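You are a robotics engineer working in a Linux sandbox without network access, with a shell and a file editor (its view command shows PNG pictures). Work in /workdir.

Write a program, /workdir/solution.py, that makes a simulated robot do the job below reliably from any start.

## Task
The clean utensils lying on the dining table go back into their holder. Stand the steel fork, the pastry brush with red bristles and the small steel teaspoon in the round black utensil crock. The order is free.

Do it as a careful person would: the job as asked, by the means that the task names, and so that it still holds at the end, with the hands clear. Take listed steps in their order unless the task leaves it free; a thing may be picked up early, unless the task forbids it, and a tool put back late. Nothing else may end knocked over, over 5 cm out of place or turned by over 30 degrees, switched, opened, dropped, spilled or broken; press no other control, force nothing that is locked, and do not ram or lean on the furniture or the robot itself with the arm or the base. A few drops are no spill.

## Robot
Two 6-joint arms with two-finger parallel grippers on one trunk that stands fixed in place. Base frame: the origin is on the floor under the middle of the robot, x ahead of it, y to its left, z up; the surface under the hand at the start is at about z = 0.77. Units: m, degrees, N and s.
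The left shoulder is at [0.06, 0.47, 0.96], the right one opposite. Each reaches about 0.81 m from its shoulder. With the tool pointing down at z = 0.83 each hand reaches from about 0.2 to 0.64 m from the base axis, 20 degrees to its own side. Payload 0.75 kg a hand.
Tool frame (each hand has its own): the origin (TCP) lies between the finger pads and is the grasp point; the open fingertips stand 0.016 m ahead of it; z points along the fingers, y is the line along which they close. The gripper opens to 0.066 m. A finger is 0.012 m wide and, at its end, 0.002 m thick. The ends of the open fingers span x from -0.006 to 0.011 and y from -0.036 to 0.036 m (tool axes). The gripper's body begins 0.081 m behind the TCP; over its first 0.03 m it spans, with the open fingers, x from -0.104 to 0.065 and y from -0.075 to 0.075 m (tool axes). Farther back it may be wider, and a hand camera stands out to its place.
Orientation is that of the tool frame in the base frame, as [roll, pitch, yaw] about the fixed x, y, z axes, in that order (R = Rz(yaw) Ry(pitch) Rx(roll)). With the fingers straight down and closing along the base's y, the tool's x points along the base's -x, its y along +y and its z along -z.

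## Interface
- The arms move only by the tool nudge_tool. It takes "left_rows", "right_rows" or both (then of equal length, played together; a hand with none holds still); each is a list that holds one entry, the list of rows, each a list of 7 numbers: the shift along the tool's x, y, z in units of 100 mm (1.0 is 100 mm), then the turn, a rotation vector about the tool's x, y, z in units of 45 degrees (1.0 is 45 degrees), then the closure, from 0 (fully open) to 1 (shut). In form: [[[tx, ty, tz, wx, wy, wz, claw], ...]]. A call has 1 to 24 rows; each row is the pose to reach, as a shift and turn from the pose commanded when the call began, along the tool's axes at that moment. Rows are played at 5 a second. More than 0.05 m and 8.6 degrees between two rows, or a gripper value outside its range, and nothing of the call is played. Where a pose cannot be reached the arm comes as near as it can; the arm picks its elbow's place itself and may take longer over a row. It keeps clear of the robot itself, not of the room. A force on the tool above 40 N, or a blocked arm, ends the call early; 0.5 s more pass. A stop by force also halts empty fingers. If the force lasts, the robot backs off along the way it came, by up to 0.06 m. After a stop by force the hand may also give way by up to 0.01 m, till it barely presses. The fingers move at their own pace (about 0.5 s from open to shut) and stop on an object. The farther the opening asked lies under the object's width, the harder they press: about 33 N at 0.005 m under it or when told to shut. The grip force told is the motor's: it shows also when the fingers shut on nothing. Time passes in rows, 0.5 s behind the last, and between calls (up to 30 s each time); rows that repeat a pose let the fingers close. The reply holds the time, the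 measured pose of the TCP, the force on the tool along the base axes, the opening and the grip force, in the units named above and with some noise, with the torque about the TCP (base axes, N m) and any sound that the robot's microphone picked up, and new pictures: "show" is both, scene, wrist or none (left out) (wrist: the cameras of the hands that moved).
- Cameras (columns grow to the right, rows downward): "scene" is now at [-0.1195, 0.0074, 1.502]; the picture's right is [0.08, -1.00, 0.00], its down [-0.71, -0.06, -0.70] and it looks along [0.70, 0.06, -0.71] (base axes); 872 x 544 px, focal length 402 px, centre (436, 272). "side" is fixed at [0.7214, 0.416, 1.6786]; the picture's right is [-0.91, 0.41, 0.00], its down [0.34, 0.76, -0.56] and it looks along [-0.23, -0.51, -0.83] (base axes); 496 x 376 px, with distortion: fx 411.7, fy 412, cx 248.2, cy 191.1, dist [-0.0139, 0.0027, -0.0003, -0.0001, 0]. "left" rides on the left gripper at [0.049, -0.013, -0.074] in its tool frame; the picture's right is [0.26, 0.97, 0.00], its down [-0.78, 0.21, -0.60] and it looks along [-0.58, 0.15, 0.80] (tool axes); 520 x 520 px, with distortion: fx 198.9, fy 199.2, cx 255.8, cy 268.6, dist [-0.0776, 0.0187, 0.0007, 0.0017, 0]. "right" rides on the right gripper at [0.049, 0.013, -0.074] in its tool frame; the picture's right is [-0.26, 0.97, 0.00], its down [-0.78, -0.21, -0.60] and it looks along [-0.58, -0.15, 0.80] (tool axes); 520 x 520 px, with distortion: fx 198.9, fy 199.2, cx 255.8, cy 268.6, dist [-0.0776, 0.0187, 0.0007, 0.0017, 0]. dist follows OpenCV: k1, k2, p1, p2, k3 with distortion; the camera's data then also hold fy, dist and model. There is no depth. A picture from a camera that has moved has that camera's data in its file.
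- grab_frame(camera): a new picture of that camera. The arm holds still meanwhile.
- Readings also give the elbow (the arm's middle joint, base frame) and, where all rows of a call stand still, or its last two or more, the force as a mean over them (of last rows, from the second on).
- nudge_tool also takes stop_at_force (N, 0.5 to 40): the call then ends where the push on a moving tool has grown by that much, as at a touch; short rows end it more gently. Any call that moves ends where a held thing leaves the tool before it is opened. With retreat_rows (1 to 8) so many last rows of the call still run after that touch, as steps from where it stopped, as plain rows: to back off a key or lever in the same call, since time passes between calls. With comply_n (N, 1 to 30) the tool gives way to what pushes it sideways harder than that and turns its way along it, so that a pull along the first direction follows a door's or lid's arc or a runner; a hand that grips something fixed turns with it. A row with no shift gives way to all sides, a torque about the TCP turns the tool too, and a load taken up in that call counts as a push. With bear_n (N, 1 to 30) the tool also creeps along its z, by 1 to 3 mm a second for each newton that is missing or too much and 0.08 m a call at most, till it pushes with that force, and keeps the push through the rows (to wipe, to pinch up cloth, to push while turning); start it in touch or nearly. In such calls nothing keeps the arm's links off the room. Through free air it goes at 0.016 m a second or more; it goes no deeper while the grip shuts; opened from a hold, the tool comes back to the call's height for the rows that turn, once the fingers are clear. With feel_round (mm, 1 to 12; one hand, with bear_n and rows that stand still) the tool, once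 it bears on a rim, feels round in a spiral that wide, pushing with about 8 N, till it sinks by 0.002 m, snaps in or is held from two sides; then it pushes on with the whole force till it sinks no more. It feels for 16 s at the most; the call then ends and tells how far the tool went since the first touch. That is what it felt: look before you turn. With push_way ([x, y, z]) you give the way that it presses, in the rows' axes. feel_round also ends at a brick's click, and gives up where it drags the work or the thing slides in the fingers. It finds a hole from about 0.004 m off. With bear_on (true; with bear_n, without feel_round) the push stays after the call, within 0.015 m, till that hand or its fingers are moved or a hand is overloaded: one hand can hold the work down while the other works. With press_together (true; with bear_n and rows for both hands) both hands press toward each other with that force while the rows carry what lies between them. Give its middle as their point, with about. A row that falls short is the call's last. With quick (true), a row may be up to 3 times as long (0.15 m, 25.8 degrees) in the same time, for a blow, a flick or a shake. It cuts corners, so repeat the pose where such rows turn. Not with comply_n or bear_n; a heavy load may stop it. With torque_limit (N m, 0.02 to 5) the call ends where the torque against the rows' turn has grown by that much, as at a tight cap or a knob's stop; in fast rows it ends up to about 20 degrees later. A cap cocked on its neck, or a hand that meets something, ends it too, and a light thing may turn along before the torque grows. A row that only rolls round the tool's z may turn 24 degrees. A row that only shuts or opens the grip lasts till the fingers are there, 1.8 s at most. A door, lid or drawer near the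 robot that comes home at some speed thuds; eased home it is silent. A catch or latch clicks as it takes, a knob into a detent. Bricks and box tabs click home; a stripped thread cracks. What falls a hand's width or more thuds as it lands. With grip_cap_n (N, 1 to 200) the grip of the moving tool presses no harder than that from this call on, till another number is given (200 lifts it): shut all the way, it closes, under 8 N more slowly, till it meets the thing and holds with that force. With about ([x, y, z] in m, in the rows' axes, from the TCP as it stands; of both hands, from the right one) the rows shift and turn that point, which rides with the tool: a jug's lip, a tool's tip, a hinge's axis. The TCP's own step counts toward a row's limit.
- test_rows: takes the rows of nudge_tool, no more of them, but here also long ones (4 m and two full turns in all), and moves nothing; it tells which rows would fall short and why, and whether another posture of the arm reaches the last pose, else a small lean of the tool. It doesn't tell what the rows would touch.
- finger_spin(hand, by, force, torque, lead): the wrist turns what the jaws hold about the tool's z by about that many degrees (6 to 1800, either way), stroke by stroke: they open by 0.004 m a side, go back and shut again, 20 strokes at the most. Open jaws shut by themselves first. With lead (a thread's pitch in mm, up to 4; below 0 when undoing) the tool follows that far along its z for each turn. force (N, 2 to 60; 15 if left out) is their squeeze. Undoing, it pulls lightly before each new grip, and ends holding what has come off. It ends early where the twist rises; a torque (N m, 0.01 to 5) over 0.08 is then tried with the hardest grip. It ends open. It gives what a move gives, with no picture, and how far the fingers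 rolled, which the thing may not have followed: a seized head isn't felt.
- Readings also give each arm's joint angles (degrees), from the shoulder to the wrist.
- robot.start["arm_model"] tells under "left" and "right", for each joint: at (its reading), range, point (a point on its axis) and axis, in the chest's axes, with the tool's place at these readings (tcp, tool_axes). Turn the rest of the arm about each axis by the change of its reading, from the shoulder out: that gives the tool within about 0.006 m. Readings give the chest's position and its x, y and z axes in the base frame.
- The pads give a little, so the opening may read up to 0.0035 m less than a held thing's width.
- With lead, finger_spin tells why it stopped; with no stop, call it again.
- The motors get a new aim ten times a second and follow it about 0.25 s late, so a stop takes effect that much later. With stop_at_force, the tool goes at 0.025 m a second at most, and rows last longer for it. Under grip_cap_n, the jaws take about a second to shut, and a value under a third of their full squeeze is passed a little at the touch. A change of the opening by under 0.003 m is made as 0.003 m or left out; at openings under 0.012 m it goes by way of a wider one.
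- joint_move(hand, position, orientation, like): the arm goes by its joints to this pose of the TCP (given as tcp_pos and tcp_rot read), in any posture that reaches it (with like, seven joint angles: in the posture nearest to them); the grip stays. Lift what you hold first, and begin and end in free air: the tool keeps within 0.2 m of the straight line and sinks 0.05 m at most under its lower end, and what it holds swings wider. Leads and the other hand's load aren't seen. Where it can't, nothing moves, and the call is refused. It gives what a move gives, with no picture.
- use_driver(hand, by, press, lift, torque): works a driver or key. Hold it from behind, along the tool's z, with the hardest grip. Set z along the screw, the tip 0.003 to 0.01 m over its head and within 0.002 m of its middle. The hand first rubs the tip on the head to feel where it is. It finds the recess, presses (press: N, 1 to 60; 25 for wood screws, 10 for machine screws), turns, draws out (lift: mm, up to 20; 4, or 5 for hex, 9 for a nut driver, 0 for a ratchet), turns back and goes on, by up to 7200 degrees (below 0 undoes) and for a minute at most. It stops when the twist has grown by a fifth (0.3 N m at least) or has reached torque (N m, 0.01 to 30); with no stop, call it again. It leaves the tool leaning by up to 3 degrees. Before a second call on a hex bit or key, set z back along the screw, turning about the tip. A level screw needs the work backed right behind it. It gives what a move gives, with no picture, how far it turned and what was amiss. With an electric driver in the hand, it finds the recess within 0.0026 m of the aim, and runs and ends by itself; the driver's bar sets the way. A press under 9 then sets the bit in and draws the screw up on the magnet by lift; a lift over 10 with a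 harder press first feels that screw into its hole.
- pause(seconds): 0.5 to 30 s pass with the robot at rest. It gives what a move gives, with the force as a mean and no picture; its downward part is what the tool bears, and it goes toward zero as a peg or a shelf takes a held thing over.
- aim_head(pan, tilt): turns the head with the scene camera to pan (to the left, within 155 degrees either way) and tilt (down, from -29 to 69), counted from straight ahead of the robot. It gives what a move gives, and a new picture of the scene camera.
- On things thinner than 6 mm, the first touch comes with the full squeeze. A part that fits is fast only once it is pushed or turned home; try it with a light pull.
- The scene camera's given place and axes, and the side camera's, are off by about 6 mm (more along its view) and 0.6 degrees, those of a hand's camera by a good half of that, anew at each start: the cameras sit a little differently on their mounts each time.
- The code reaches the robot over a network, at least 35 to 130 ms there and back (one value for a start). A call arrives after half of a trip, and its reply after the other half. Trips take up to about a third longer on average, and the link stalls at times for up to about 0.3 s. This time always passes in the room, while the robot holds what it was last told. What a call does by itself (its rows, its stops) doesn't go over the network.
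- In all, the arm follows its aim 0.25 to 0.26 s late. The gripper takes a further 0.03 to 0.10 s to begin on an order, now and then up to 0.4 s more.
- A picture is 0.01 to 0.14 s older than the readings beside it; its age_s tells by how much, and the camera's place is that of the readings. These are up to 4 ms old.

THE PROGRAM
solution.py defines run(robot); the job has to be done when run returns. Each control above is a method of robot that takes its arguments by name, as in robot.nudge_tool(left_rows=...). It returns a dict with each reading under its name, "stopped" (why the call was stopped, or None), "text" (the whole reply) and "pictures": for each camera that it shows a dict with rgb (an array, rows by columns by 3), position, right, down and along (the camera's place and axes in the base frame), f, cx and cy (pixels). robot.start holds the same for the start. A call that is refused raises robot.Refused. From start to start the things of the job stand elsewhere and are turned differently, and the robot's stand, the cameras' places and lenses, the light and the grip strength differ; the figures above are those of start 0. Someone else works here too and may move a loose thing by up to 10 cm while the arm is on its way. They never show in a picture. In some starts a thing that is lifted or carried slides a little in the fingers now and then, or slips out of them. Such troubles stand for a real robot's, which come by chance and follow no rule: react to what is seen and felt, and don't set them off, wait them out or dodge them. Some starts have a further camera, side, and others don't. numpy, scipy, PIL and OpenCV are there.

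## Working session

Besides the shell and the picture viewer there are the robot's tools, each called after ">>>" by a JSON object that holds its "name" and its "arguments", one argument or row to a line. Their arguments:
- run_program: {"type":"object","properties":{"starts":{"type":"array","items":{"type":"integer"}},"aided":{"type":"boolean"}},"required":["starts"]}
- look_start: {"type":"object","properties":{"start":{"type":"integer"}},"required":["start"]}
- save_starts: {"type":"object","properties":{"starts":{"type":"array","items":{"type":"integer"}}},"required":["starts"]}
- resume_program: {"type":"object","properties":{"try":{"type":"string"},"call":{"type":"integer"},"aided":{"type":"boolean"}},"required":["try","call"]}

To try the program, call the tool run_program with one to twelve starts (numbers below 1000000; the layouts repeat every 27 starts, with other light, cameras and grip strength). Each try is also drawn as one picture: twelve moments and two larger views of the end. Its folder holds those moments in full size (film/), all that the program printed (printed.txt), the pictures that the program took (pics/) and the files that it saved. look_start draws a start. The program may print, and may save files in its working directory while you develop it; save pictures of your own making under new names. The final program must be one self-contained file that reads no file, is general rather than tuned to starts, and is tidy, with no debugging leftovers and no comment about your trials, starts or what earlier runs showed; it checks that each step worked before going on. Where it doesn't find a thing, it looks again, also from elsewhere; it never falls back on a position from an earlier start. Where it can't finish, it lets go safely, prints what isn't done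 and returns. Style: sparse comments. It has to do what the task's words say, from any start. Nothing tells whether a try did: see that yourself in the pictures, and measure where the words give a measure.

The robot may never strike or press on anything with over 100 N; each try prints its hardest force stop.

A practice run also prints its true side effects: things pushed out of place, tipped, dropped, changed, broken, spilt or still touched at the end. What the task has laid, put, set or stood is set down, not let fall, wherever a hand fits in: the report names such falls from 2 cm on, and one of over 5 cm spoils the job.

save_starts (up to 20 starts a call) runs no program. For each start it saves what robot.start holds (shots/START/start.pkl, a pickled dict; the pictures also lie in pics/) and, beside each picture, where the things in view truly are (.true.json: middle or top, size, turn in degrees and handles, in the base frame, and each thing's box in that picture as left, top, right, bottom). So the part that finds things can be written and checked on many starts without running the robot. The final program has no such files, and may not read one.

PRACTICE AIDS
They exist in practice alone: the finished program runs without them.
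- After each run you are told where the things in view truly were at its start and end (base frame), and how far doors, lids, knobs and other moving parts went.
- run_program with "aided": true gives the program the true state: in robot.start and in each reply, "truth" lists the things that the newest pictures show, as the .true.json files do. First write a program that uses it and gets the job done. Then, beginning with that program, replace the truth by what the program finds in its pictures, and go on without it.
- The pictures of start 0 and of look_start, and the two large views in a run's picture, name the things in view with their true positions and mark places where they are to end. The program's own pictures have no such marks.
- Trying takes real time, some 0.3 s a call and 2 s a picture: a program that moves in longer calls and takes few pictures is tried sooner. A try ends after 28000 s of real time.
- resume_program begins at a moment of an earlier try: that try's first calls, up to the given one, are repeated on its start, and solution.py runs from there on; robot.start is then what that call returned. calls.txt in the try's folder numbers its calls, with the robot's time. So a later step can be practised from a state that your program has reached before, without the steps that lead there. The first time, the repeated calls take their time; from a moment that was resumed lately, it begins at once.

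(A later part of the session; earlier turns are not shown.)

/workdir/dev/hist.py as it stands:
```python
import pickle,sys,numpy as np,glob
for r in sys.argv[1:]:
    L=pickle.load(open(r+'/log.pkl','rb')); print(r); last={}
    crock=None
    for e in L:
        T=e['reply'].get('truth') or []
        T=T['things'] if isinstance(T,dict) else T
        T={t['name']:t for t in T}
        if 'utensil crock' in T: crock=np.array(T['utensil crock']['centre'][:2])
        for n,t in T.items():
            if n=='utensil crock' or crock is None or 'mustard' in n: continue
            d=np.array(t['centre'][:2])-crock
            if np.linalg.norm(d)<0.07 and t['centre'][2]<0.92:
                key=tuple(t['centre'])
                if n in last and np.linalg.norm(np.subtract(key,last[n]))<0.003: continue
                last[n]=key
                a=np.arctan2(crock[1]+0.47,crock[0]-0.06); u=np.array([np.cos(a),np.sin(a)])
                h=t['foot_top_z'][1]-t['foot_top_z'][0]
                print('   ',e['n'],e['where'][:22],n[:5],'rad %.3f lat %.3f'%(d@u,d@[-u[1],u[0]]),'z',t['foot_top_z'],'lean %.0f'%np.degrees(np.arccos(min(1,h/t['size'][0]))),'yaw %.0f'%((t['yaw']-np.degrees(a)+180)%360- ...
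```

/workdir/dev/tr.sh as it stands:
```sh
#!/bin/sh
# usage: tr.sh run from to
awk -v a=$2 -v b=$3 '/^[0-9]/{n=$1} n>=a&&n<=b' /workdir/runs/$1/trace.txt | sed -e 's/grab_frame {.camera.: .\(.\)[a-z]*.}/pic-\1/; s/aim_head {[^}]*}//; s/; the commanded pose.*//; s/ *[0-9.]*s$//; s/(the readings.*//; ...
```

```bash
cd /workdir && python3 dev/hist.py runs/014_*; for r in runs/014_*; do echo $r; cat $r/printed.txt; done
```

```text
runs/014_start135
    51 stand>move fork rad -0.035 lat -0.019 z [0.805, 0.984] lean 6 yaw 31 tilt 100
    52 stand>move fork rad -0.035 lat -0.018 z [0.792, 0.971] lean 6 yaw 29 tilt 100
    54 stand>grip fork rad -0.045 lat -0.016 z [0.774, 0.95] lean 12 yaw 26 tilt 104
    81 stand>move pastr rad -0.033 lat 0.006 z [0.802, 1.008] lean 0 yaw -20 tilt 100
    82 stand>move pastr rad -0.036 lat 0.003 z [0.781, 0.987] lean 0 yaw -22 tilt 100
    82 stand>move fork rad -0.050 lat -0.020 z [0.774, 0.952] lean 9 yaw 28 tilt 100
    84 stand>grip pastr rad -0.044 lat 0.011 z [0.774, 0.975] lean 13 yaw -29 tilt 106
runs/014_start136
    117 stand>move teasp rad 0.027 lat -0.010 z [0.825, 0.955] lean 0 yaw 148 tilt 96
    118 stand>move teasp rad 0.028 lat -0.011 z [0.805, 0.935] lean 0 yaw 141 tilt 96
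    120 stand>grip teasp rad 0.047 lat -0.000 z [0.774, 0.901] lean 12 yaw -146 tilt 105
    172 stand>move fork rad -0.032 lat 0.034 z [0.807, 0.988] lean 0 yaw -26 tilt 94
    173 stand>move fork rad -0.032 lat 0.034 z [0.787, 0.967] lean 0 yaw -26 tilt 94
    175 stand>grip fork rad -0.030 lat 0.037 z [0.774, 0.954] lean 0 yaw -33 tilt 92
    176 stand>move fork rad -0.036 lat 0.041 z [0.774, 0.953] lean 6 yaw -33 tilt 97
    244 stand>move pastr rad -0.016 lat -0.021 z [0.806, 1.0] lean 20 yaw 51 tilt 113
    246 stand>grip pastr rad -0.019 lat -0.023 z [0.774, 0.966] lean 21 yaw 48 tilt 115
runs/014_start138
    51 stand>move teasp rad 0.002 lat 0.024 z [0.853, 0.982] lean 7 yaw -111 tilt 80
    53 stand>move teasp rad 0.002 lat 0.027 z [0.813, 0.943] lean 0 yaw -113 tilt 80
    54 stand>move teasp rad 0.003 lat 0.027 z [0.792, 0.922] lean 0 yaw -111 tilt 81
    56 stand>grip teasp rad 0.018 lat 0.035 z [0.774, 0.896] lean 20 yaw -133 tilt 67
    124 stand>move fork rad 0.036 lat -0.043 z [0.815, 0.996] lean 0 yaw -110 tilt 91
    125 stand>move fork rad 0.035 lat -0.043 z [0.792, 0.973] lean 0 yaw -126 tilt 91
    127 stand>grip fork rad 0.031 lat -0.047 z [0.774, 0.955] lean 0 yaw -143 tilt 90
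    176 stand>move pastr rad -0.023 lat -0.012 z [0.809, 1.016] lean 0 yaw 17 tilt 96
    177 stand>move pastr rad -0.023 lat -0.010 z [0.793, 1.0] lean 0 yaw 17 tilt 97
    179 stand>grip pastr rad -0.036 lat -0.022 z [0.774, 0.974] lean 14 yaw 31 tilt 107
    179 stand>grip fork rad 0.028 lat -0.049 z [0.774, 0.954] lean 0 yaw 134 tilt 90
runs/014_start145
    45 stand>move teasp rad 0.002 lat -0.037 z [0.82, 0.95] lean 0 yaw 70 tilt 82
    46 stand>move teasp rad 0.001 lat -0.036 z [0.799, 0.929] lean 0 yaw 71 tilt 82
    48 stand>grip teasp rad 0.009 lat -0.047 z [0.774, 0.901] lean 12 yaw 101 tilt 76
    144 stand>move fork rad 0.048 lat 0.030 z [0.812, 0.993] lean 0 yaw 114 tilt 90
    145 stand>move fork rad 0.049 lat 0.030 z [0.794, 0.975] lean 0 yaw 149 tilt 89
    147 stand>grip fork rad 0.046 lat 0.034 z [0.774, 0.955] lean 0 yaw 133 tilt 90
    173 stand>move pastr rad -0.027 lat 0.023 z [0.8, 1.002] lean 11 yaw -28 tilt 107
    175 stand>grip pastr rad -0.028 lat 0.028 z [0.774, 0.973] lean 15 yaw -34 tilt 110
runs/014_start135
['teaspoon'] nothing can be done
['teaspoon'] nothing can be done
['teaspoon'] nothing can be done
['teaspoon'] nothing can be done
['teaspoon'] nothing can be done
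['teaspoon'] nothing can be done
['teaspoon'] nothing can be done
['teaspoon'] nothing can be done
['teaspoon'] nothing can be done
left: ['teaspoon']
runs/014_start136
['teaspoon'] stopped in row 17 (right hand): the held thing left the tool; the comm
['teaspoon'] the teaspoon is not where it was
['teaspoon'] the teaspoon is not where it was
['teaspoon'] stopped in row 8 (left hand): the held thing left the tool; the comman
['pastry brush'] stopped in row 8 (right hand): the held thing left the tool; the comma
left: []
runs/014_start138
['teaspoon'] the teaspoon is not where it was
['fork'] stopped in row 13 (right hand): the held thing left the tool; the comm
left: []
runs/014_start145
['fork'] stopped in row 11 (right hand): the held thing left the tool; the comm
['fork'] the fork is not in the fingers
['fork'] the fork is not in the fingers
left: []
```

```bash
cd /workdir && dev/tr.sh 014_start136 0 125
```

```text
1 park>rest_at r t2 r0 [0.2733 -0.4487 1.1160] h0 t-1.5 l-0.1 F14 w0.0660 g0
2 park>rest_at l t4 r0 [0.2727 0.4483 1.1169] h-0 t-1.3 l0.0 F13 w0.0660 g0
3 survey te [0.563, 0.194, 0.772] y0 z[0.77, 0.775]
# survey [ 0.6955 -0.256 ] {te(0.558 0.196 y1 s0.61) fo(0.455 -0.101 y178 s0.62) pa(0.617 0.060 y-179 s0.63)}
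# plan 5.2412 l c0.0 [0.5378 0.1953 0.7720 h1 t0] te in45.0 b90 right
4 travel l t13 r18 [0.5378 0.1948 0.8618] h1 t0.1 l0.1 F25 w0.0660 g0 miss [ 0. -0.5 -0.2] 
5 look pic-l te [0.563, 0.194, 0.772] y0 z[0.77, 0.775]
# refit (0.557 0.188 y0 s0.51) l c0.0 [0.5369 0.1876 0.7720 h0 t0] te in45.0 b90
6 move l t16 r7 [0.5375 0.1881 0.8020] h0 t-0.0 l-0.1 F7 w0.0361 g0 miss [0.6 0.4 0. ] 
7 look_closely>look pic-l te [0.563, 0.194, 0.772] y0 z[0.77, 0.775]
# closely (0.560 0.193 y1 s0.51)
# refit (0.560 0.193 y1 s0.51) l c1.5 [0.5399 0.1929 0.7720 h1 t0] te in45.0 b90
8 settle>move l t17 r3 [0.5395 0.1930 0.7901] h1 t-0.1 l-0.2 F5 w0.0361 g0 miss [-0.4 0.1 0.1] 
9 touch_down>move l t19 r4 [0.5380 0.1943 0.7740] h1 t-0.4 l0.1 F10 w0.0359 g0 miss [-1.9 1.4 -1. ] 
10 touch_down l t20 r3 [0.5383 0.1940 0.7738] h1 t-0.3 l-0.0 F15 w0.0354 g0
11 touch_down l t21 r2 [0.5382 0.1942 0.7739] h1 t-0.3 l-0.0 F8 w0.0357 g0
12 look_closely>look pic-l te [0.563, 0.194, 0.772] y0 z[0.77, 0.775]
# closely (0.561 0.195 y1 s0.51)
# touch -0.0032 -0.0007 0.0019
13 grip l t22 r3 [0.5377 0.1937 0.7730] h1 t-0.4 l-0.0 F6 w0.0108 g27
14 move l t25 r8 [0.5372 0.1942 0.8125] h1 t-0.7 l0.2 F9 w0.0108 g27 miss [-0.5 0.5 -0.5] 
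15 travel l t28 r16 [0.4597 0.1007 0.8112] h45 t0.1 l0.3 F20 w0.0108 g27 miss [-0.3 0.7 -0.8] 
16 touch_down>move l t32 r12 [0.4593 0.1005 0.7754] h45 t0.1 l0.0 F7 w0.0108 g26 miss [-0.7 0.5 0.4] 
17 touch_down l t33 r3 [0.4597 0.1000 0.7736] h45 t0.1 l-0.1 F7 w0.0108 g27
18 touch_down l t34 r3 [0.4598 0.0997 0.7725] h45 t0.1 l-0.2 F13 w0.0108 g27
19 touch_down l t35 r2 [0.4597 0.0997 0.7725] h45 t0.1 l-0.3 F8 w0.0108 g27
20 grip l t36 r3 [0.4573 0.1022 0.7727] h45 t0.1 l0.5 F12 w0.0338 g0
21 move l t39 r8 [0.4561 0.1024 0.8336] h45 t0.2 l0.2 F7 w0.0359 g0 miss [-1.2 0.2 0.9] 
22 park>travel l t43 r19 [0.2690 0.4496 1.1195] h-0 t-0.2 l0.2 F8 w0.0359 g0 miss [-1. -0.4 -0.5] 
23 park>rest_at l t44 r0 [0.2693 0.4497 1.1196] h-0 t-0.1 l0.2 F6 w0.0359 g0
24 survey te [0.479, 0.115, 0.772] y44 z[0.77, 0.775]
# survey [ 0.694 -0.2555] {te(0.474 0.117 y43 s0.63) fo(0.454 -0.101 y178 s0.63) pa(0.616 0.060 y-180 s0.64)}
# plan 2.5841 r c2.6 [0.4386 0.0842 0.7747 h43 t30] te in14.0 b60 None
25 travel r t52 r24 [0.4378 0.0820 0.8638] h43 t29.6 l0.1 F30 w0.0660 g0 miss [-0.9 -2.2 -0.9] 
26 look pic-r te [0.479, 0.115, 0.772] y44 z[0.77, 0.775]
# refit (0.484 0.111 y44 s0.52) r c2.6 [0.4497 0.0774 0.7747 h44 t30] te in14.0 b60
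27 move r t55 r8 [0.4498 0.0766 0.8053] h44 t30.1 l-0.2 F8 w0.0361 g0 miss [ 0.1 -0.8 0.6] 
28 look_closely>look pic-r te [0.479, 0.115, 0.772] y44 z[0.77, 0.775]
# closely (0.484 0.112 y44 s0.51)
# refit (0.484 0.112 y44 s0.51) r c4.1 [0.4495 0.0781 0.7747 h44 t30] te in14.0 b60
29 settle>move r t57 r3 [0.4502 0.0767 0.7921] h44 t30.0 l-0.1 F7 w0.0361 g0 miss [ 0.6 -1.4 -0.7] 
30 touch_down>move r t58 r4 [0.4502 0.0765 0.7784] h44 t30.0 l-0.1 F7 w0.0361 g0 miss [ 0.6 -1.6 0.6] 
31 touch_down r t59 r3 [0.4501 0.0765 0.7735] h44 t30.0 l-0.1 F7 w0.0361 g0
32 touch_down r t61 r3 [0.4503 0.0769 0.7723] h44 t30.1 l-0.1 F7 w0.0361 g0
33 touch_down r t62 r2 [0.4503 0.0768 0.7722] h44 t30.2 l-0.3 F8 w0.0359 g0
34 look_closely>look pic-r te [0.479, 0.115, 0.772] y44 z[0.77, 0.775]
# closely (0.486 0.113 y44 s0.47)
# touch -0.0035 -0.0013 -0.0025
35 grip r t63 r3 [0.4562 0.0715 0.7720] h43 t30.0 l-0.4 F8 w0.0108 g27
36 move r t66 r9 [0.4556 0.0713 0.8079] h43 t29.6 l-0.3 F9 w0.0108 g27 miss [-0.7 -0.2 -4. ] 
37 travel r t70 r17 [0.5765 -0.0163 0.9233] h88 t16.2 l-33.4 F22 w0.0000 g21 stopped in row 17 (right hand): the held thing left the tool
38 park>travel r t75 r23 [0.2661 -0.4540 1.1242] h0 t1.0 l1.1 F7 w0.0000 g22 miss [-3.9 -4. 4.2] 
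39 park>rest_at r t76 r0 [0.2686 -0.4507 1.1207] h-0 t-0.0 l0.1 F4 w0.0000 g21
40 survey te [0.593, 0.046, 0.779] y-104 z[0.77, 0.789]
# survey [ 0.6945 -0.256 ] {te(0.595 0.052 y-112 s0.47) fo(0.454 -0.101 y178 s0.62) pa(0.617 0.060 y-179 s0.59)}
# plan 11.7348 l c6.4 [0.6135 0.0924 0.7751 h-82 t35] te in18.0 b55 right
41 travel l t85 r23 [0.6113 0.0952 0.8643] h-82 t34.6 l0.1 F13 w0.0660 g0 miss [ 0.4 1.6 -0.8] 
42 look pic-l te [0.593, 0.046, 0.779] y-104 z[0.77, 0.789]
# refit (0.600 0.032 y-107 s0.34) l c6.9 [0.6025 0.0351 0.7754 h-77 t40] te in58.5 b50
43 move l t89 r11 [0.6003 0.0365 0.8029] h-77 t39.3 l-0.3 F19 w0.0359 g0 miss [-2.2 1.4 -2.5] 
44 look_closely>look pic-l te [0.593, 0.046, 0.779] y-104 z[0.77, 0.789]
# closely (0.609 0.026 y-109 s0.27)
45 recover>grip l t90 r3 [0.6004 0.0365 0.8028] h-77 t39.3 l-0.3 F14 w0.0359 g0
46 recover>move l t92 r7 [0.6000 0.0372 0.8521] h-77 t39.2 l-0.2 F7 w0.0359 g0 miss [-0.4 0.6 -0.7] 
47 park>travel l t96 r13 [0.4525 0.2209 0.9717] h-43 t21.5 l-0.1 F16 w0.0359 g0
48 park>travel l t99 r13 [0.2697 0.4476 1.1213] h-1 t0.4 l-0.4 F7 w0.0359 g0 miss [-0.3 -2.4 1.3] 
49 park>rest_at l t100 r0 [0.2695 0.4493 1.1209] h-0 t0.2 l-0.0 F4 w0.0359 g0
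50 survey te [0.593, 0.046, 0.779] y-104 z[0.77, 0.789]
# survey [ 0.6955 -0.256 ] {te(0.596 0.052 y-112 s0.47) fo(0.454 -0.101 y178 s0.63) pa(0.617 0.060 y-180 s0.60)}
# plan 11.5339 l c6.3 [0.6085 0.0802 0.7751 h-82 t35] te in31.5 b55 right
51 travel l t109 r24 [0.6070 0.0838 0.8672] h-82 t35.2 l0.2 F32 w0.0660 g0 miss [1.4 2.1 2.1] 
52 look pic-l te [0.593, 0.046, 0.779] y-104 z[0.77, 0.789]
# refit (0.601 0.035 y-107 s0.35) l c7.4 [0.6150 0.0768 0.7751 h-77 t35] te in18.0 b55
53 move l t112 r8 [0.6145 0.0773 0.8044] h-77 t34.9 l-0.1 F6 w0.0359 g0 miss [-0.5 0.5 -0.7] 
54 look_closely>look pic-l te [0.593, 0.046, 0.779] y-104 z[0.77, 0.789]
# closely (0.612 0.033 y-106 s0.28)
55 recover>grip l t113 r3 [0.6142 0.0773 0.8031] h-77 t34.8 l-0.2 F8 w0.0359 g0
56 recover>move l t115 r7 [0.6132 0.0764 0.8534] h-77 t34.8 l-0.1 F8 w0.0359 g0 miss [-0.3 -1.3 0.3] 
57 park>travel l t121 r24 [0.2694 0.4487 1.1203] h-0 t0.0 l-0.3 F8 w0.0359 g0 miss [-0.6 -1.3 0.3] 
58 park>rest_at l t121 r0 [0.2695 0.4496 1.1204] h0 t0.1 l0.0 F3 w0.0359 g0
59 survey te [0.593, 0.046, 0.779] y-104 z[0.77, 0.789]
# survey [ 0.6955 -0.256 ] {te(0.595 0.052 y-112 s0.47) fo(0.455 -0.101 y178 s0.62) pa(0.617 0.060 y-179 s0.59)}
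# plan 13.1686 l c7.1 [0.6135 0.0924 0.7751 h98 t-35] te in18.0 b-55 right
60 travel l t130 r23 [0.6127 0.0931 0.8672] h98 t-35.2 l-0.1 F30 w0.0660 g0 miss [ 1.8 -0.5 2.1] 
61 look pic-l te [0.593, 0.046, 0.779] y-104 z[0.77, 0.789]
# refit (0.595 0.046 y-104 s0.43) l c4.9 [0.6072 0.0882 0.7751 h96 t-35] te in18.0 b-55
62 move l t133 r7 [0.6095 0.0874 0.8085] h96 t-35.2 l-0.6 F9 w0.0359 g0 miss [ 2.3 -0.8 3.4] 
63 look_closely>look pic-l te [0.593, 0.046, 0.779] y-104 z[0.77, 0.789]
# closely (0.597 0.053 y-103 s0.39)
# refit (0.597 0.053 y-103 s0.39) l c6.0 [0.6054 0.0822 0.7751 h97 t-35] te in31.5 b-55
64 settle>move l t134 r3 [0.6047 0.0837 0.7922] h97 t-34.8 l0.2 F23 w0.0359 g0 miss [-0.6 1.5 -0.9] 
65 touch_down>move l t136 r4 [0.6076 0.0813 0.7859] h97 t-35.6 l-0.5 F12 w0.0361 g0 miss [ 2.2 -0.9 7.8] 
66 touch_down l t137 r3 [0.6093 0.0804 0.7858] h97 t-36.0 l-0.8 F30 w0.0363 g1
67 touch_down l t138 r2 [0.6093 0.0803 0.7856] h97 t-36.1 l-0.6 F7 w0.0361 g0
68 look_closely>look pic-l te [0.596, 0.043, 0.779] y-105 z[0.77, 0.789]
# closely (0.602 0.053 y-104 s0.37)
# touch 0.0021 -0.0013 0.0105
69 grip l t140 r3 [0.6060 0.0780 0.7850] h97 t-36.0 l-0.2 F28 w0.0108 g26
70 move l t143 r8 [0.6043 0.0789 0.8217] h97 t-35.6 l0.2 F8 w0.0000 g21 stopped in row 8 (left hand): the held thing left the tool
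71 recover>grip l t144 r3 [0.6043 0.0790 0.8216] h97 t-35.6 l0.2 F4 w0.0299 g0
72 recover>move l t146 r8 [0.6022 0.0796 0.8900] h97 t-36.3 l-0.8 F10 w0.0299 g0 miss [ 0.5 -0.7 18.4] 
73 park>travel l t152 r23 [0.2669 0.4527 1.1220] h0 t1.0 l-1.1 F11 w0.0299 g0 miss [-3.1 2.7 2. ] 
74 park>rest_at l t152 r0 [0.2686 0.4499 1.1179] h-0 t-0.2 l-0.2 F8 w0.0299 g0
75 survey te [0.602, 0.047, 0.78] y-83 z[0.77, 0.79]
# survey [ 0.6955 -0.256 ] {te(0.601 0.052 y-94 s0.48) fo(0.454 -0.101 y178 s0.62) pa(0.626 0.056 y-180 s0.57)}
# plan 9.2800 l c4.0 [0.6038 0.0826 0.7751 h-84 t35] te in31.5 b55 right
76 travel l t161 r23 [0.5995 0.0831 0.8637] h-85 t34.5 l-0.2 F32 w0.0660 g0 miss [-1.7 -0.8 -1.4] 
77 look pic-l te [0.602, 0.047, 0.78] y-83 z[0.77, 0.79]
# refit (0.608 0.035 y-85 s0.38) l c4.3 [0.6051 0.0786 0.7751 h-75 t35] te in18.0 b55
78 move l t164 r11 [0.6054 0.0764 0.8087] h-75 t35.3 l0.2 F5 w0.0361 g0 miss [ 0.3 -2.3 3.6] 
79 look_closely>look pic-l te [0.602, 0.047, 0.78] y-83 z[0.77, 0.79]
# closely (0.616 0.035 y-83 s0.34)
# refit (0.616 0.035 y-83 s0.34) l c5.9 [0.6106 0.0790 0.7751 h-73 t35] te in18.0 b55
80 settle>move l t166 r3 [0.6109 0.0800 0.7941] h-73 t34.8 l0.6 F8 w0.0361 g0 miss [0.3 1. 1. ] 
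81 touch_down>move l t167 r4 [0.6135 0.0790 0.7870] h-72 t35.7 l0.4 F16 w0.0361 g0 miss [ 3. -0. 9.] 
82 touch_down l t168 r3 [0.6140 0.0779 0.7867] h-72 t36.0 l0.4 F17 w0.0361 g0
83 touch_down l t169 r2 [0.6142 0.0778 0.7867] h-72 t36.1 l0.3 F6 w0.0361 g0
84 look_closely>look pic-l te [0.602, 0.045, 0.78] y-83 z[0.77, 0.79]
# closely (0.622 0.031 y-86 s0.31)
85 grip l t171 r3 [0.6135 0.0778 0.7849] h-72 t36.0 l0.1 F6 w0.0110 g28
86 move l t173 r7 [0.6098 0.0792 0.8123] h-72 t35.2 l-0.6 F13 w0.0110 g27 miss [ -3.7 1.4 -12.6] 
87 travel l t177 r16 [0.5321 0.0306 0.8011] h-43 t34.1 l-0.2 F26 w0.0110 g27
88 travel l t181 r16 [0.4599 -0.0190 0.8130] h-15 t34.6 l0.2 F21 w0.0108 g27 miss [-3. 1.8 -2.1] 
89 touch_down>move l t183 r8 [0.4608 -0.0217 0.7785] h-15 t34.6 l-0.0 F20 w0.0108 g27 miss [-2.1 -0.9 0.4] 
90 touch_down l t184 r3 [0.4610 -0.0222 0.7753] h-15 t34.7 l-0.1 F17 w0.0108 g27
91 touch_down l t186 r3 [0.4614 -0.0230 0.7718] h-15 t34.8 l-0.2 F16 w0.0108 g27
92 touch_down l t187 r3 [0.4625 -0.0240 0.7722] h-15 t35.2 l-0.4 F14 w0.0108 g27
93 touch_down l t188 r2 [0.4627 -0.0245 0.7722] h-16 t35.3 l-0.5 F8 w0.0108 g27
94 grip l t189 r3 [0.4648 -0.0210 0.7720] h-15 t35.2 l0.2 F10 w0.0347 g0
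95 move l t191 r7 [0.4607 -0.0185 0.8194] h-15 t33.9 l0.7 F9 w0.0359 g0 miss [ -4.1 2.5 -12.6] 
96 park>travel l t196 r22 [0.2700 0.4472 1.1185] h-0 t0.1 l-0.4 F7 w0.0359 g0 miss [ 0. -2.8 -1.5] 
97 park>rest_at l t197 r0 [0.2695 0.4490 1.1189] h-0 t-0.0 l-0.0 F1 w0.0359 g0
98 survey te [0.484, -0.043, 0.772] y-16 z[0.768, 0.776]
# survey [ 0.6945 -0.256 ] {te(0.479 -0.042 y-15 s0.59) fo(0.454 -0.101 y178 s0.63) pa(0.629 0.053 y-178 s0.60)}
# plan 2.5728 r c2.6 [0.4330 -0.0289 0.7747 h-15 t30] te in14.0 b60 None
99 travel r t205 r20 [0.4314 -0.0280 0.8649] h-15 t29.9 l0.2 F26 w0.0658 g0 miss [-1.5 0.9 0.1] 
100 look pic-r te [0.484, -0.043, 0.772] y-16 z[0.768, 0.776]
# refit (0.492 -0.054 y-16 s0.53) r c2.6 [0.4460 -0.0404 0.7747 h-16 t30] te in14.0 b60
101 move r t208 r8 [0.4431 -0.0379 0.8074] h-16 t30.0 l0.2 F8 w0.0359 g0 miss [-2.9 2.5 2.6] 
102 look_closely>look pic-r te [0.484, -0.043, 0.772] y-16 z[0.768, 0.776]
# closely (0.493 -0.052 y-15 s0.48)
# refit (0.493 -0.052 y-15 s0.48) r c4.1 [0.4471 -0.0392 0.7747 h-15 t30] te in14.0 b60
103 settle>move r t210 r3 [0.4456 -0.0392 0.7931] h-15 t30.2 l-0.1 F7 w0.0359 g0 miss [-1.5 0.1 0.4] 
104 touch_down>move r t211 r4 [0.4466 -0.0393 0.7771] h-15 t30.0 l0.1 F8 w0.0359 g0 miss [-0.6 -0.1 -0.7] 
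105 touch_down r t212 r3 [0.4467 -0.0396 0.7759] h-15 t30.0 l0.1 F11 w0.0361 g1
106 touch_down r t214 r2 [0.4466 -0.0396 0.7759] h-15 t30.0 l-0.1 F11 w0.0357 g0
107 look_closely>look pic-r te [0.484, -0.043, 0.772] y-16 z[0.768, 0.776]
# closely (0.492 -0.051 y-16 s0.39)
# touch 0.0011 -0.0020 0.0011
108 grip r t215 r3 [0.4462 -0.0411 0.7756] h-15 t30.0 l-0.5 F13 w0.0108 g27
109 move r t217 r8 [0.4462 -0.0431 0.8099] h-15 t30.1 l-1.0 F10 w0.0108 g27 miss [-0. -1.9 -5.7] 
110 travel r t222 r21 [0.5602 -0.0913 0.9146] h48 t17.6 l-29.4 F10 w0.0108 g27
111 travel r t227 r21 [0.6473 -0.1820 1.0354] h130 t-28.0 l-32.1 F10 w0.0108 g28
112 travel r t232 r21 [0.7102 -0.2628 1.0914] h175 t-50.4 l-0.3 F8 w0.0108 g27 miss [ 0.7 -0.7 3.2] 
113 stand pic-s te [0.71, -0.259, 1.051] y159 z[0.985, 1.116]
114 aim_at_crock>look pic-r te [0.71, -0.259, 1.05] y159 z[0.985, 1.116]
# crock [ 0.741 -0.2265 0.934 ] 0.2064
# release c2.2 [0.7263 -0.2588 0.9117 h175 t-50] w-5 te in15.1 b60
115 move r t236 r16 [0.7219 -0.2588 0.9695] h175 t-49.5 l0.2 F4 w0.0108 g27 miss [-1.6 -0.2 -4. ] 
116 aim_at_crock>look pic-r te [0.72, -0.254, 0.928] y165 z[0.863, 0.993]
# crock [ 0.6955 -0.263 0.937 ] 0.3902
# release c2.2 [0.7273 -0.2658 0.9117 h175 t-50] w-5 te in15.1 b60
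117 move r t238 r6 [0.7257 -0.2641 0.9312] h175 t-49.8 l0.3 F7 w0.0108 g27 miss [-1.7 1.7 -0.5] 
118 move r t240 r6 [0.7266 -0.2665 0.9115] h175 t-49.8 l-0.3 F8 w0.0108 g27 miss [-0.8 -0.7 -0.2] 
119 look pic-r te [0.725, -0.26, 0.87] y159 z[0.804, 0.935]
120 grip r t242 r3 [0.7265 -0.2671 0.9108] h175 t-49.8 l-0.2 F6 w0.0219 g0
121 move r t246 r16 [0.7213 -0.2662 1.0245] h174 t-49.4 l0.4 F20 w0.0219 g0 miss [ -0.5 -0.9 -10.7] 
122 look pic-r te [0.74, -0.243, 0.837] y-128 z[0.774, 0.901]; fo [0.458, -0.103, 0.772] y177 z[0.77, 0.775]
123 park>travel r t251 r20 [0.5021 -0.3564 1.0689] h89 t-25.8 l0.2 F31 w0.0219 g0
124 park>travel r t255 r20 [0.2711 -0.4514 1.1177] h-0 t-0.1 l-0.5 F15 w0.0219 g0 miss [ 1.1 -1.4 -2.3] 
125 park>rest_at r t256 r0 [0.2705 -0.4503 1.1177] h-0 t-0.3 l-0.1 F2 w0.0219 g0
```

View /workdir/runs/014_start136/film.png

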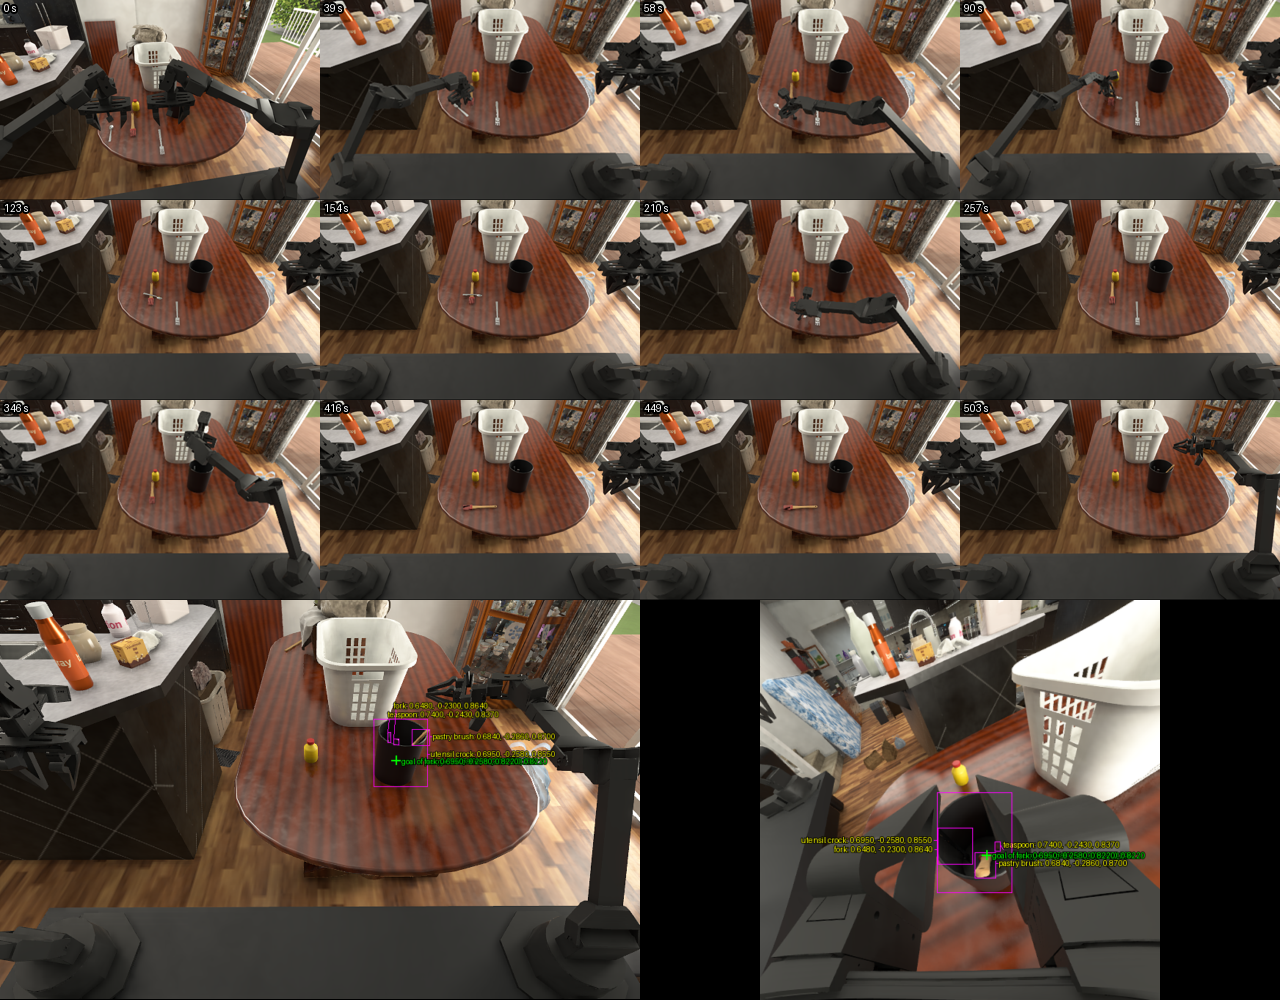

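```bash
cd /workdir && dev/tr.sh 014_start145 45 150 | grep -v "^[0-9]* \(park\|touch_down \)"
```

```text
45 move r t86 r6 [0.5468 -0.2691 0.9325] h115 t-50.0 l0.1 F6 w0.0106 g27 miss [-0.3 0.1 0.8] 
46 move r t88 r6 [0.5465 -0.2701 0.9114] h115 t-50.0 l0.1 F5 w0.0106 g27 miss [-0.6 -0.9 -0.3] 
47 look pic-r te [0.546, -0.264, 0.864] y98 z[0.799, 0.929]
48 grip r t91 r3 [0.5467 -0.2702 0.9110] h115 t-50.1 l0.1 F3 w0.0217 g0
49 move r t94 r15 [0.5441 -0.2643 1.0365] h115 t-49.6 l-0.1 F29 w0.0217 g0 miss [-0.7 -0.1 0.1] 
50 look pic-r te [0.558, -0.27, 0.838] y128 z[0.774, 0.901]; fo [0.437, -0.064, 0.772] y10 z[0.77, 0.775]
54 survey te [0.558, -0.27, 0.838] y128 z[0.774, 0.901]; fo [0.437, -0.064, 0.772] y10 z[0.77, 0.775]
# survey [ 0.534 -0.2405] {fo(0.440 -0.070 y9 s0.58) pa(0.561 0.071 y63 s0.55)}
# plan 0.4281 r c0.4 [0.3741 -0.0814 0.7747 h-170 t-30] fo in20.0 b-60 None
55 travel r t111 r21 [0.3219 -0.2669 0.9946] h94 t-14.8 l-0.3 F9 w0.0661 g0
56 travel r t115 r21 [0.3733 -0.0827 0.8636] h-171 t-29.9 l0.3 F6 w0.0661 g0 miss [-0.8 -1.4 -1.2] 
57 look pic-r te [0.558, -0.27, 0.838] y128 z[0.774, 0.901]; fo [0.437, -0.064, 0.772] y10 z[0.77, 0.775]
# refit (0.438 -0.067 y12 s0.52) r c0.6 [0.3728 -0.0806 0.7747 h-171 t-30] fo in20.0 b-60
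58 move r t118 r7 [0.3722 -0.0799 0.8049] h-171 t-30.0 l-0.3 F6 w0.0361 g0 miss [-0.6 0.7 0.1] 
59 look_closely>look pic-r te [0.558, -0.27, 0.838] y128 z[0.774, 0.901]; fo [0.437, -0.064, 0.772] y10 z[0.77, 0.775]
# closely (0.439 -0.065 y12 s0.54)
# refit (0.439 -0.065 y12 s0.54) r c2.1 [0.3734 -0.0792 0.7747 h-171 t-30] fo in20.0 b-60
60 settle>move r t120 r3 [0.3736 -0.0784 0.7937] h-171 t-29.8 l0.1 F13 w0.0361 g0 miss [0.2 0.9 0.9] 
61 touch_down>move r t121 r5 [0.3737 -0.0786 0.7801] h-171 t-30.3 l-0.4 F6 w0.0361 g0 miss [0.3 0.7 2.4] 
66 look_closely>look pic-r te [0.558, -0.27, 0.838] y128 z[0.774, 0.901]; fo [0.437, -0.064, 0.772] y10 z[0.77, 0.775]
# closely (0.439 -0.065 y12 s0.51)
# touch -0.0006 -0.0007 -0.0020
67 grip r t128 r3 [0.3739 -0.0814 0.7724] h-171 t-30.2 l0.5 F7 w0.0110 g27
68 move r t129 r7 [0.3735 -0.0803 0.8117] h-171 t-30.3 l0.3 F10 w0.0110 g27 miss [-0.4 1.2 -0.7] 
69 travel r t133 r21 [0.3743 -0.0795 1.0059] h-171 t-30.6 l0.4 F9 w0.0000 g20 stopped in row 11 (right hand): the held thing left the tool
73 survey te [0.558, -0.27, 0.838] y128 z[0.774, 0.901]; fo [0.336, -0.076, 0.772] y5 z[0.77, 0.775]
# survey [ 0.534 -0.2405] {fo(0.339 -0.082 y4 s0.53) pa(0.561 0.071 y63 s0.56)}
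# plan 0.3916 r c0.4 [0.2723 -0.0874 0.7747 h-176 t-30] fo in20.0 b-60 None
74 travel r t152 r20 [0.2722 -0.2690 0.9947] h92 t-14.5 l-0.4 F8 w0.0657 g0
75 travel r t156 r20 [0.2723 -0.0877 0.8658] h-176 t-30.0 l0.0 F5 w0.0657 g0 miss [-0.1 -0.3 1. ] 
76 look pic-r te [0.558, -0.27, 0.838] y128 z[0.774, 0.901]; fo [0.336, -0.076, 0.772] y5 z[0.77, 0.775]
# refit (0.343 -0.079 y7 s0.45) r c0.5 [0.2765 -0.0871 0.7747 h-176 t-30] fo in20.0 b-60
77 move r t159 r7 [0.2743 -0.0856 0.8057] h-176 t-30.0 l-0.5 F7 w0.0357 g0 miss [-2.2 1.5 0.9] 
78 look_closely>look pic-r te [0.558, -0.27, 0.838] y128 z[0.774, 0.901]; fo [0.336, -0.076, 0.772] y5 z[0.77, 0.775]
# closely (0.344 -0.078 y7 s0.46)
# refit (0.344 -0.078 y7 s0.46) r c2.0 [0.2778 -0.0856 0.7747 h-176 t-30] fo in20.0 b-60
79 settle>move r t160 r3 [0.2764 -0.0846 0.7938] h-176 t-30.1 l-0.3 F12 w0.0357 g0 miss [-1.4 1. 1.1] 
80 touch_down>move r t162 r4 [0.2770 -0.0835 0.7915] h-176 t-30.2 l-0.4 F10 w0.0357 g0 miss [-0.7 2.1 13.8] 
83 look_closely>look pic-r te [0.558, -0.27, 0.838] y128 z[0.774, 0.901]; fo [0.336, -0.076, 0.772] y5 z[0.77, 0.775]
# closely (0.346 -0.078 y7 s0.40)
# touch -0.0050 -0.0014 0.0183
84 grip r t166 r3 [0.2746 -0.0901 0.7934] h-176 t-29.4 l1.5 F12 w0.0000 g21
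85 recover>grip r t167 r3 [0.2746 -0.0903 0.7934] h-176 t-29.4 l1.5 F1 w0.0300 g0
86 recover>move r t169 r6 [0.2747 -0.0897 0.8587] h-176 t-29.6 l1.7 F9 w0.0300 g0 miss [ 0.1 0.5 15.3] 
90 survey te [0.558, -0.27, 0.838] y128 z[0.774, 0.901]; fo [0.336, -0.076, 0.772] y5 z[0.77, 0.775]
# survey [ 0.534 -0.2405] {fo(0.339 -0.082 y4 s0.53) pa(0.560 0.070 y63 s0.56)}
# plan 0.7091 r c0.7 [0.2723 -0.0874 0.7747 h4 t30] fo in20.0 b60 None
91 travel r t187 r17 [0.2710 -0.0919 0.8622] h4 t29.4 l-0.3 F12 w0.0661 g0 miss [-1.4 -4.5 -2.5] 
92 look pic-r te [0.558, -0.27, 0.838] y128 z[0.774, 0.901]; fo [0.336, -0.076, 0.772] y5 z[0.77, 0.775]
# refit (0.338 -0.087 y7 s0.51) r c0.9 [0.2716 -0.0944 0.7747 h4 t30] fo in20.0 b60
93 move r t190 r7 [0.2711 -0.0942 0.8049] h3 t30.0 l0.1 F6 w0.0361 g0 miss [-0.5 0.2 0.1] 
94 look_closely>look pic-r te [0.558, -0.27, 0.838] y128 z[0.774, 0.901]; fo [0.336, -0.076, 0.772] y5 z[0.77, 0.775]
# closely (0.344 -0.083 y7 s0.48)
# refit (0.344 -0.083 y7 s0.48) r c2.3 [0.2779 -0.0910 0.7747 h4 t30] fo in20.0 b60
95 settle>move r t191 r3 [0.2756 -0.0915 0.7923] h3 t30.1 l0.0 F12 w0.0361 g0 miss [-2.3 -0.5 -0.4] 
96 touch_down>move r t193 r4 [0.2765 -0.0904 0.7830] h3 t30.1 l0.2 F12 w0.0361 g0 miss [-1.4 0.6 5.3] 
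99 look_closely>look pic-r te [0.558, -0.27, 0.838] y128 z[0.774, 0.901]; fo [0.336, -0.076, 0.772] y5 z[0.77, 0.775]
# closely (0.327 -0.084 y7 s0.40)
# touch 0.0159 -0.0047 0.0071
100 move r t197 r5 [0.2754 -0.0936 0.8050] h3 t29.6 l-0.3 F9 w0.0361 g0 miss [-0.9 1.1 5.2] 
101 settle>move r t198 r5 [0.2604 -0.0912 0.8013] h3 t30.1 l0.3 F6 w0.0361 g0 miss [0.4 0.7 8.6] 
102 settle>move r t199 r2 [0.2595 -0.0918 0.7964] h4 t29.9 l0.2 F7 w0.0361 g0 miss [-0.6 0.1 3.6] 
103 touch_down>move r t201 r5 [0.2593 -0.0928 0.7910] h4 t30.0 l0.0 F6 w0.0361 g0 miss [-0.7 -0.9 13.2] 
106 look_closely>look pic-r te [0.558, -0.27, 0.838] y128 z[0.774, 0.901]; fo [0.336, -0.076, 0.772] y5 z[0.77, 0.775]
# closely (0.335 -0.084 y7 s0.40)
# touch -0.0132 -0.0065 0.0218
107 move r t205 r6 [0.2561 -0.0968 0.8316] h5 t29.0 l-1.9 F10 w0.0361 g0 miss [-0. 2.7 17. ] 
108 settle>move r t207 r7 [0.2685 -0.0915 0.8093] h4 t30.1 l-0.0 F6 w0.0361 g0 miss [ 0. 0. 16.6] 
109 settle>move r t208 r4 [0.2688 -0.0919 0.8049] h4 t30.1 l-0.1 F6 w0.0361 g0 miss [ 0.3 -0.3 12.2] 
110 touch_down>move r t210 r6 [0.2687 -0.0904 0.7891] h4 t30.0 l0.1 F6 w0.0361 g0 miss [ 0.2 1.2 11.3] 
113 look_closely>look pic-r te [0.558, -0.27, 0.838] y128 z[0.774, 0.901]; fo [0.336, -0.076, 0.772] y5 z[0.77, 0.775]
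# closely (0.338 -0.084 y7 s0.46)
# touch -0.0063 -0.0051 0.0280
114 grip r t214 r3 [0.2665 -0.0973 0.8036] h4 t29.3 l-1.9 F8 w0.0000 g21
115 recover>grip r t217 r3 [0.2665 -0.0972 0.8038] h4 t29.3 l-1.9 F1 w0.0300 g0
116 recover>move r t219 r7 [0.2681 -0.0924 0.8742] h5 t29.5 l-1.7 F9 w0.0300 g0 miss [ 1.6 4.8 20.4] 
119 survey te [0.558, -0.27, 0.838] y128 z[0.774, 0.901]; fo [0.336, -0.076, 0.772] y5 z[0.77, 0.775]
# survey [ 0.534 -0.2405] {fo(0.339 -0.082 y4 s0.53) pa(0.560 0.070 y63 s0.56)}
# plan 1.2079 r c1.2 [0.2716 -0.0875 0.7735 h-176 t-15] fo in20.0 b-75 None
120 travel r t232 r20 [0.2758 -0.2733 0.9830] h91 t-9.3 l-0.7 F10 w0.0661 g0
121 travel r t236 r20 [0.2736 -0.0922 0.8529] h-175 t-15.5 l1.0 F13 w0.0661 g0 miss [ 2.1 -4.7 -10.6] 
122 look pic-r te [0.558, -0.27, 0.838] y128 z[0.774, 0.901]; fo [0.336, -0.076, 0.772] y5 z[0.77, 0.775]
# refit (0.342 -0.077 y7 s0.41) r c1.3 [0.2745 -0.0855 0.7735 h-176 t-15] fo in20.0 b-75
123 move r t239 r7 [0.2774 -0.0846 0.8015] h-177 t-15.4 l-0.7 F6 w0.0361 g0 miss [ 2.9 0.9 -2. ] 
124 look_closely>look pic-r te [0.558, -0.27, 0.838] y128 z[0.774, 0.901]; fo [0.336, -0.076, 0.772] y5 z[0.77, 0.775]
# closely (0.338 -0.077 y7 s0.40)
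# refit (0.338 -0.077 y7 s0.40) r c2.7 [0.2706 -0.0850 0.7735 h-173 t-15] fo in20.0 b-75
125 settle>move r t241 r5 [0.2711 -0.0859 0.7909] h-173 t-15.3 l0.3 F6 w0.0361 g0 miss [ 0.5 -0.9 -0.6] 
126 touch_down>move r t242 r4 [0.2702 -0.0854 0.7768] h-174 t-15.3 l0.3 F6 w0.0361 g0 miss [-0.4 -0.3 0.3] 
134 look_closely>look pic-r te [0.558, -0.27, 0.838] y128 z[0.774, 0.901]; fo [0.336, -0.076, 0.772] y5 z[0.77, 0.775]
# closely (0.331 -0.075 y7 s0.36)
# touch 0.0041 -0.0055 -0.0170
135 grip r t252 r3 [0.2682 -0.0893 0.7566] h-174 t-14.7 l1.3 F2 w0.0087 g27
136 move r t254 r6 [0.2674 -0.0889 0.7979] h-173 t-14.6 l1.3 F10 w0.0095 g27 miss [-0.7 0.4 1.3] 
137 travel r t259 r22 [0.2819 -0.0916 1.1435] h-179 t-11.5 l0.8 F25 w0.0091 g27
138 travel r t264 r22 [0.4098 -0.1533 1.1421] h122 t25.1 l0.9 F12 w0.0091 g27
139 travel r t269 r22 [0.5554 -0.1993 1.1273] h65 t60.6 l-0.3 F18 w0.0091 g27 miss [ 1.3 -2.1 1.1] 
140 stand pic-s te [0.558, -0.27, 0.838] y128 z[0.774, 0.901]; fo [0.548, -0.208, 1.059] y86 z[0.969, 1.149]
141 aim_at_crock>look pic-r te [0.558, -0.27, 0.838] y128 z[0.774, 0.901]; fo [0.547, -0.208, 1.058] y87 z[0.968, 1.149]
# crock [ 0.568 -0.2 0.941] 0.1690
# release c1.4 [0.5575 -0.1900 0.9521 h65 t61] w65 fo in24.1 b-75
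142 move r t273 r14 [0.5543 -0.1933 1.0155] h65 t61.0 l-0.2 F5 w0.0091 g27 miss [-2.1 -0.8 2.5] 
143 aim_at_crock>look pic-r te [0.558, -0.27, 0.838] y128 z[0.774, 0.901]; fo [0.547, -0.201, 0.947] y86 z[0.857, 1.037]
# crock [ 0.5455 -0.222 0.9415] 0.4045
# release c1.4 [0.5690 -0.1715 0.9521 h65 t61] w65 fo in24.1 b-75
144 move r t275 r7 [0.5679 -0.1740 0.9710] h65 t60.8 l-0.0 F15 w0.0095 g27 miss [-1.1 -2.4 -1.1] 
145 move r t277 r7 [0.5690 -0.1723 0.9531] h65 t61.1 l-0.1 F6 w0.0091 g27 miss [-0. -0.8 1.1] 
146 look pic-r te [0.558, -0.27, 0.838] y128 z[0.774, 0.901]; fo [0.559, -0.183, 0.884] y176 z[0.794, 0.975]
147 grip r t279 r3 [0.5688 -0.1727 0.9521] h65 t60.9 l-0.0 F7 w0.0201 g0
148 move r t282 r15 [0.5698 -0.1779 1.0740] h64 t60.8 l0.3 F8 w0.0201 g0 miss [ 3.1 -1.3 -0. ] 
149 look pic-r te [0.558, -0.27, 0.838] y128 z[0.774, 0.901]; pa [0.558, 0.084, 0.776] y64 z[0.77, 0.781]; fo [0.553, -0.18, 0.864] y-128 z[0.774, 0.954]
```

```bash
cd /workdir && dev/tr.sh 014_start138 0 30 | grep -v "^[0-9]* \(park\|touch_down \)"; dev/tr.sh 014_start138 58 128 | grep -v "^[0-9]* \(park\|touch_down \)" | grep -B14 -A6 "left the"
```

```text
3 survey te [0.576, 0.291, 0.772] y-2 z[0.77, 0.775]
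# survey [ 0.6375 -0.271 ] {te(0.572 0.284 y-1 s0.64) fo(0.607 -0.050 y-155 s0.60) pa(0.480 0.141 y-37 s0.59)}
# plan 5.2851 l c0.0 [0.5538 0.2847 0.7735 h-1 t15] te in45.0 b75 right
4 travel l t13 r16 [0.5541 0.2838 0.8628] h-1 t14.9 l-0.1 F18 w0.0660 g0 miss [ 0.3 -0.9 -0.7] 
5 look pic-l te [0.576, 0.291, 0.772] y-2 z[0.77, 0.775]
# refit (0.577 0.298 y-5 s0.61) l c0.0 [0.5591 0.2995 0.7735 h-5 t15] te in45.0 b75
6 move l t16 r8 [0.5585 0.3008 0.8047] h-5 t15.3 l-0.1 F6 w0.0360 g0 miss [-0.6 1.3 1.2] 
7 look_closely>look pic-l te [0.479, 0.265, 0.772] y-2 z[0.77, 0.775]
# closely (0.578 0.289 y-9 s0.13)
8 recover>grip l t17 r3 [0.5584 0.3011 0.8043] h-5 t15.2 l0.1 F5 w0.0360 g0
9 recover>move l t19 r7 [0.5574 0.3023 0.8510] h-5 t14.8 l0.5 F9 w0.0360 g0 miss [-1. 1.2 -3.3] 
12 survey te [0.479, 0.265, 0.772] y-2 z[0.77, 0.775]
# survey [ 0.6375 -0.271 ] {te(0.475 0.260 y-1 s0.63) fo(0.607 -0.050 y-155 s0.59) pa(0.479 0.141 y-37 s0.59)}
# plan 5.2051 l c0.1 [0.4568 0.2604 0.7735 h-1 t15] te in45.0 b75 right
13 travel l t31 r15 [0.4559 0.2614 0.8649] h-2 t14.8 l0.1 F15 w0.0660 g0 miss [-0.9 1. 1.4] 
14 look pic-l te [0.479, 0.265, 0.772] y-2 z[0.77, 0.775]
# refit (0.481 0.274 y-4 s0.61) l c0.1 [0.4630 0.2753 0.7735 h-4 t15] te in45.0 b75
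15 move l t34 r8 [0.4640 0.2745 0.8037] h-4 t15.4 l-0.4 F9 w0.0360 g0 miss [ 1. -0.7 0.2] 
16 look_closely>look pic-l te [0.479, 0.265, 0.772] y-2 z[0.77, 0.775]
# closely (0.480 0.272 y-5 s0.60)
# refit (0.480 0.272 y-5 s0.60) l c1.6 [0.4628 0.2731 0.7735 h-5 t15] te in45.0 b75
17 settle>move l t35 r3 [0.4629 0.2733 0.7926] h-5 t15.2 l-0.1 F8 w0.0360 g0 miss [0.1 0.1 1.1] 
18 touch_down>move l t37 r4 [0.4624 0.2724 0.7765] h-5 t15.2 l0.0 F8 w0.0360 g0 miss [-0.4 -0.7 0. ] 
22 look_closely>look pic-l te [0.479, 0.265, 0.772] y-2 z[0.77, 0.775]
# closely (0.481 0.270 y-5 s0.57)
# touch -0.0011 0.0013 0.0003
23 grip l t42 r3 [0.4616 0.2735 0.7736] h-4 t15.1 l0.2 F5 w0.0108 g23
24 move l t44 r7 [0.4590 0.2720 0.8095] h-5 t14.7 l0.5 F11 w0.0108 g23 miss [-2.7 -1.4 -4.1] 
25 travel l t48 r18 [0.4207 0.0206 0.8121] h-0 t15.0 l0.2 F25 w0.0108 g24 miss [-1.5 0.6 -1.4] 
26 touch_down>move l t50 r9 [0.4206 0.0189 0.7767] h-0 t15.0 l0.1 F6 w0.0108 g23 miss [-1.6 -1.1 0.2] 
30 grip l t55 r3 [0.4206 0.0156 0.7752] h-0 t15.5 l-0.5 F5 w0.0350 g0
64 look pic-r te [0.652, -0.226, 0.835] y-114 z[0.774, 0.896]; fo [0.617, -0.044, 0.772] y-154 z[0.77, 0.775]
# refit (0.617 -0.047 y-156 s0.60) r c1.4 [0.6192 -0.0462 0.7751 h24 t35] fo in91.0 b-125
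65 move r t127 r7 [0.6181 -0.0443 0.8076] h24 t35.3 l-0.1 F5 w0.0360 g0 miss [-1.1 1.9 2.5] 
66 look_closely>look pic-r te [0.652, -0.226, 0.835] y-114 z[0.774, 0.896]; fo [0.617, -0.044, 0.772] y-154 z[0.77, 0.775]
# closely (0.616 -0.053 y-156 s0.54)
# refit (0.616 -0.053 y-156 s0.54) r c2.8 [0.6174 -0.0517 0.7751 h24 t35] fo in91.0 b-125
67 settle>move r t129 r6 [0.6151 -0.0514 0.7904] h23 t34.6 l-0.1 F35 w0.0360 g0 miss [-2.3 0.3 -2.7] 
68 touch_down>move r t131 r9 [0.6165 -0.0526 0.7777] h24 t34.9 l-0.2 F15 w0.0360 g0 miss [-1. -0.9 -0.4] 
71 look_closely>look pic-r te [0.652, -0.226, 0.835] y-114 z[0.774, 0.896]; fo [0.617, -0.044, 0.772] y-154 z[0.77, 0.775]
# closely (0.608 -0.058 y-157 s0.40)
# touch -0.0084 -0.0020 0.0026
72 grip r t135 r3 [0.6154 -0.0507 0.7769] h24 t34.9 l-0.0 F21 w0.0108 g23
73 move r t137 r9 [0.6146 -0.0532 0.8155] h23 t34.6 l-0.0 F17 w0.0108 g23 miss [-0.8 -2.5 -1.4] 
74 travel r t143 r23 [0.5096 -0.1193 0.8384] h49 t34.8 l-0.1 F19 w0.0108 g23
75 travel r t146 r23 [0.4650 -0.1382 0.8269] h77 t35.3 l-0.2 F4 w0.0000 g18 stopped in row 13 (right hand): the held thing left the tool
76 recover>grip r t148 r3 [0.4650 -0.1393 0.8261] h77 t35.0 l-0.2 F1 w0.0300 g0
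77 recover>move r t150 r7 [0.4668 -0.1409 0.8844] h76 t35.3 l-0.9 F8 w0.0300 g0 miss [ 1.8 -1.6 8.2] 
80 survey te [0.652, -0.226, 0.835] y-114 z[0.774, 0.896]; fo [0.48, -0.115, 0.772] y-110 z[0.77, 0.775]
# survey [ 0.638 -0.2715] {fo(0.471 -0.119 y-111 s0.61) pa(0.479 0.141 y-37 s0.59)}
# plan 2.5548 r c0.0 [0.4781 -0.0993 0.7725 h69 t5] fo in70.0 b-95 right
81 travel r t163 r19 [0.4777 -0.1012 0.8611] h69 t4.7 l-0.1 F24 w0.0660 g0 miss [-0.4 -2. -1.4] 
```

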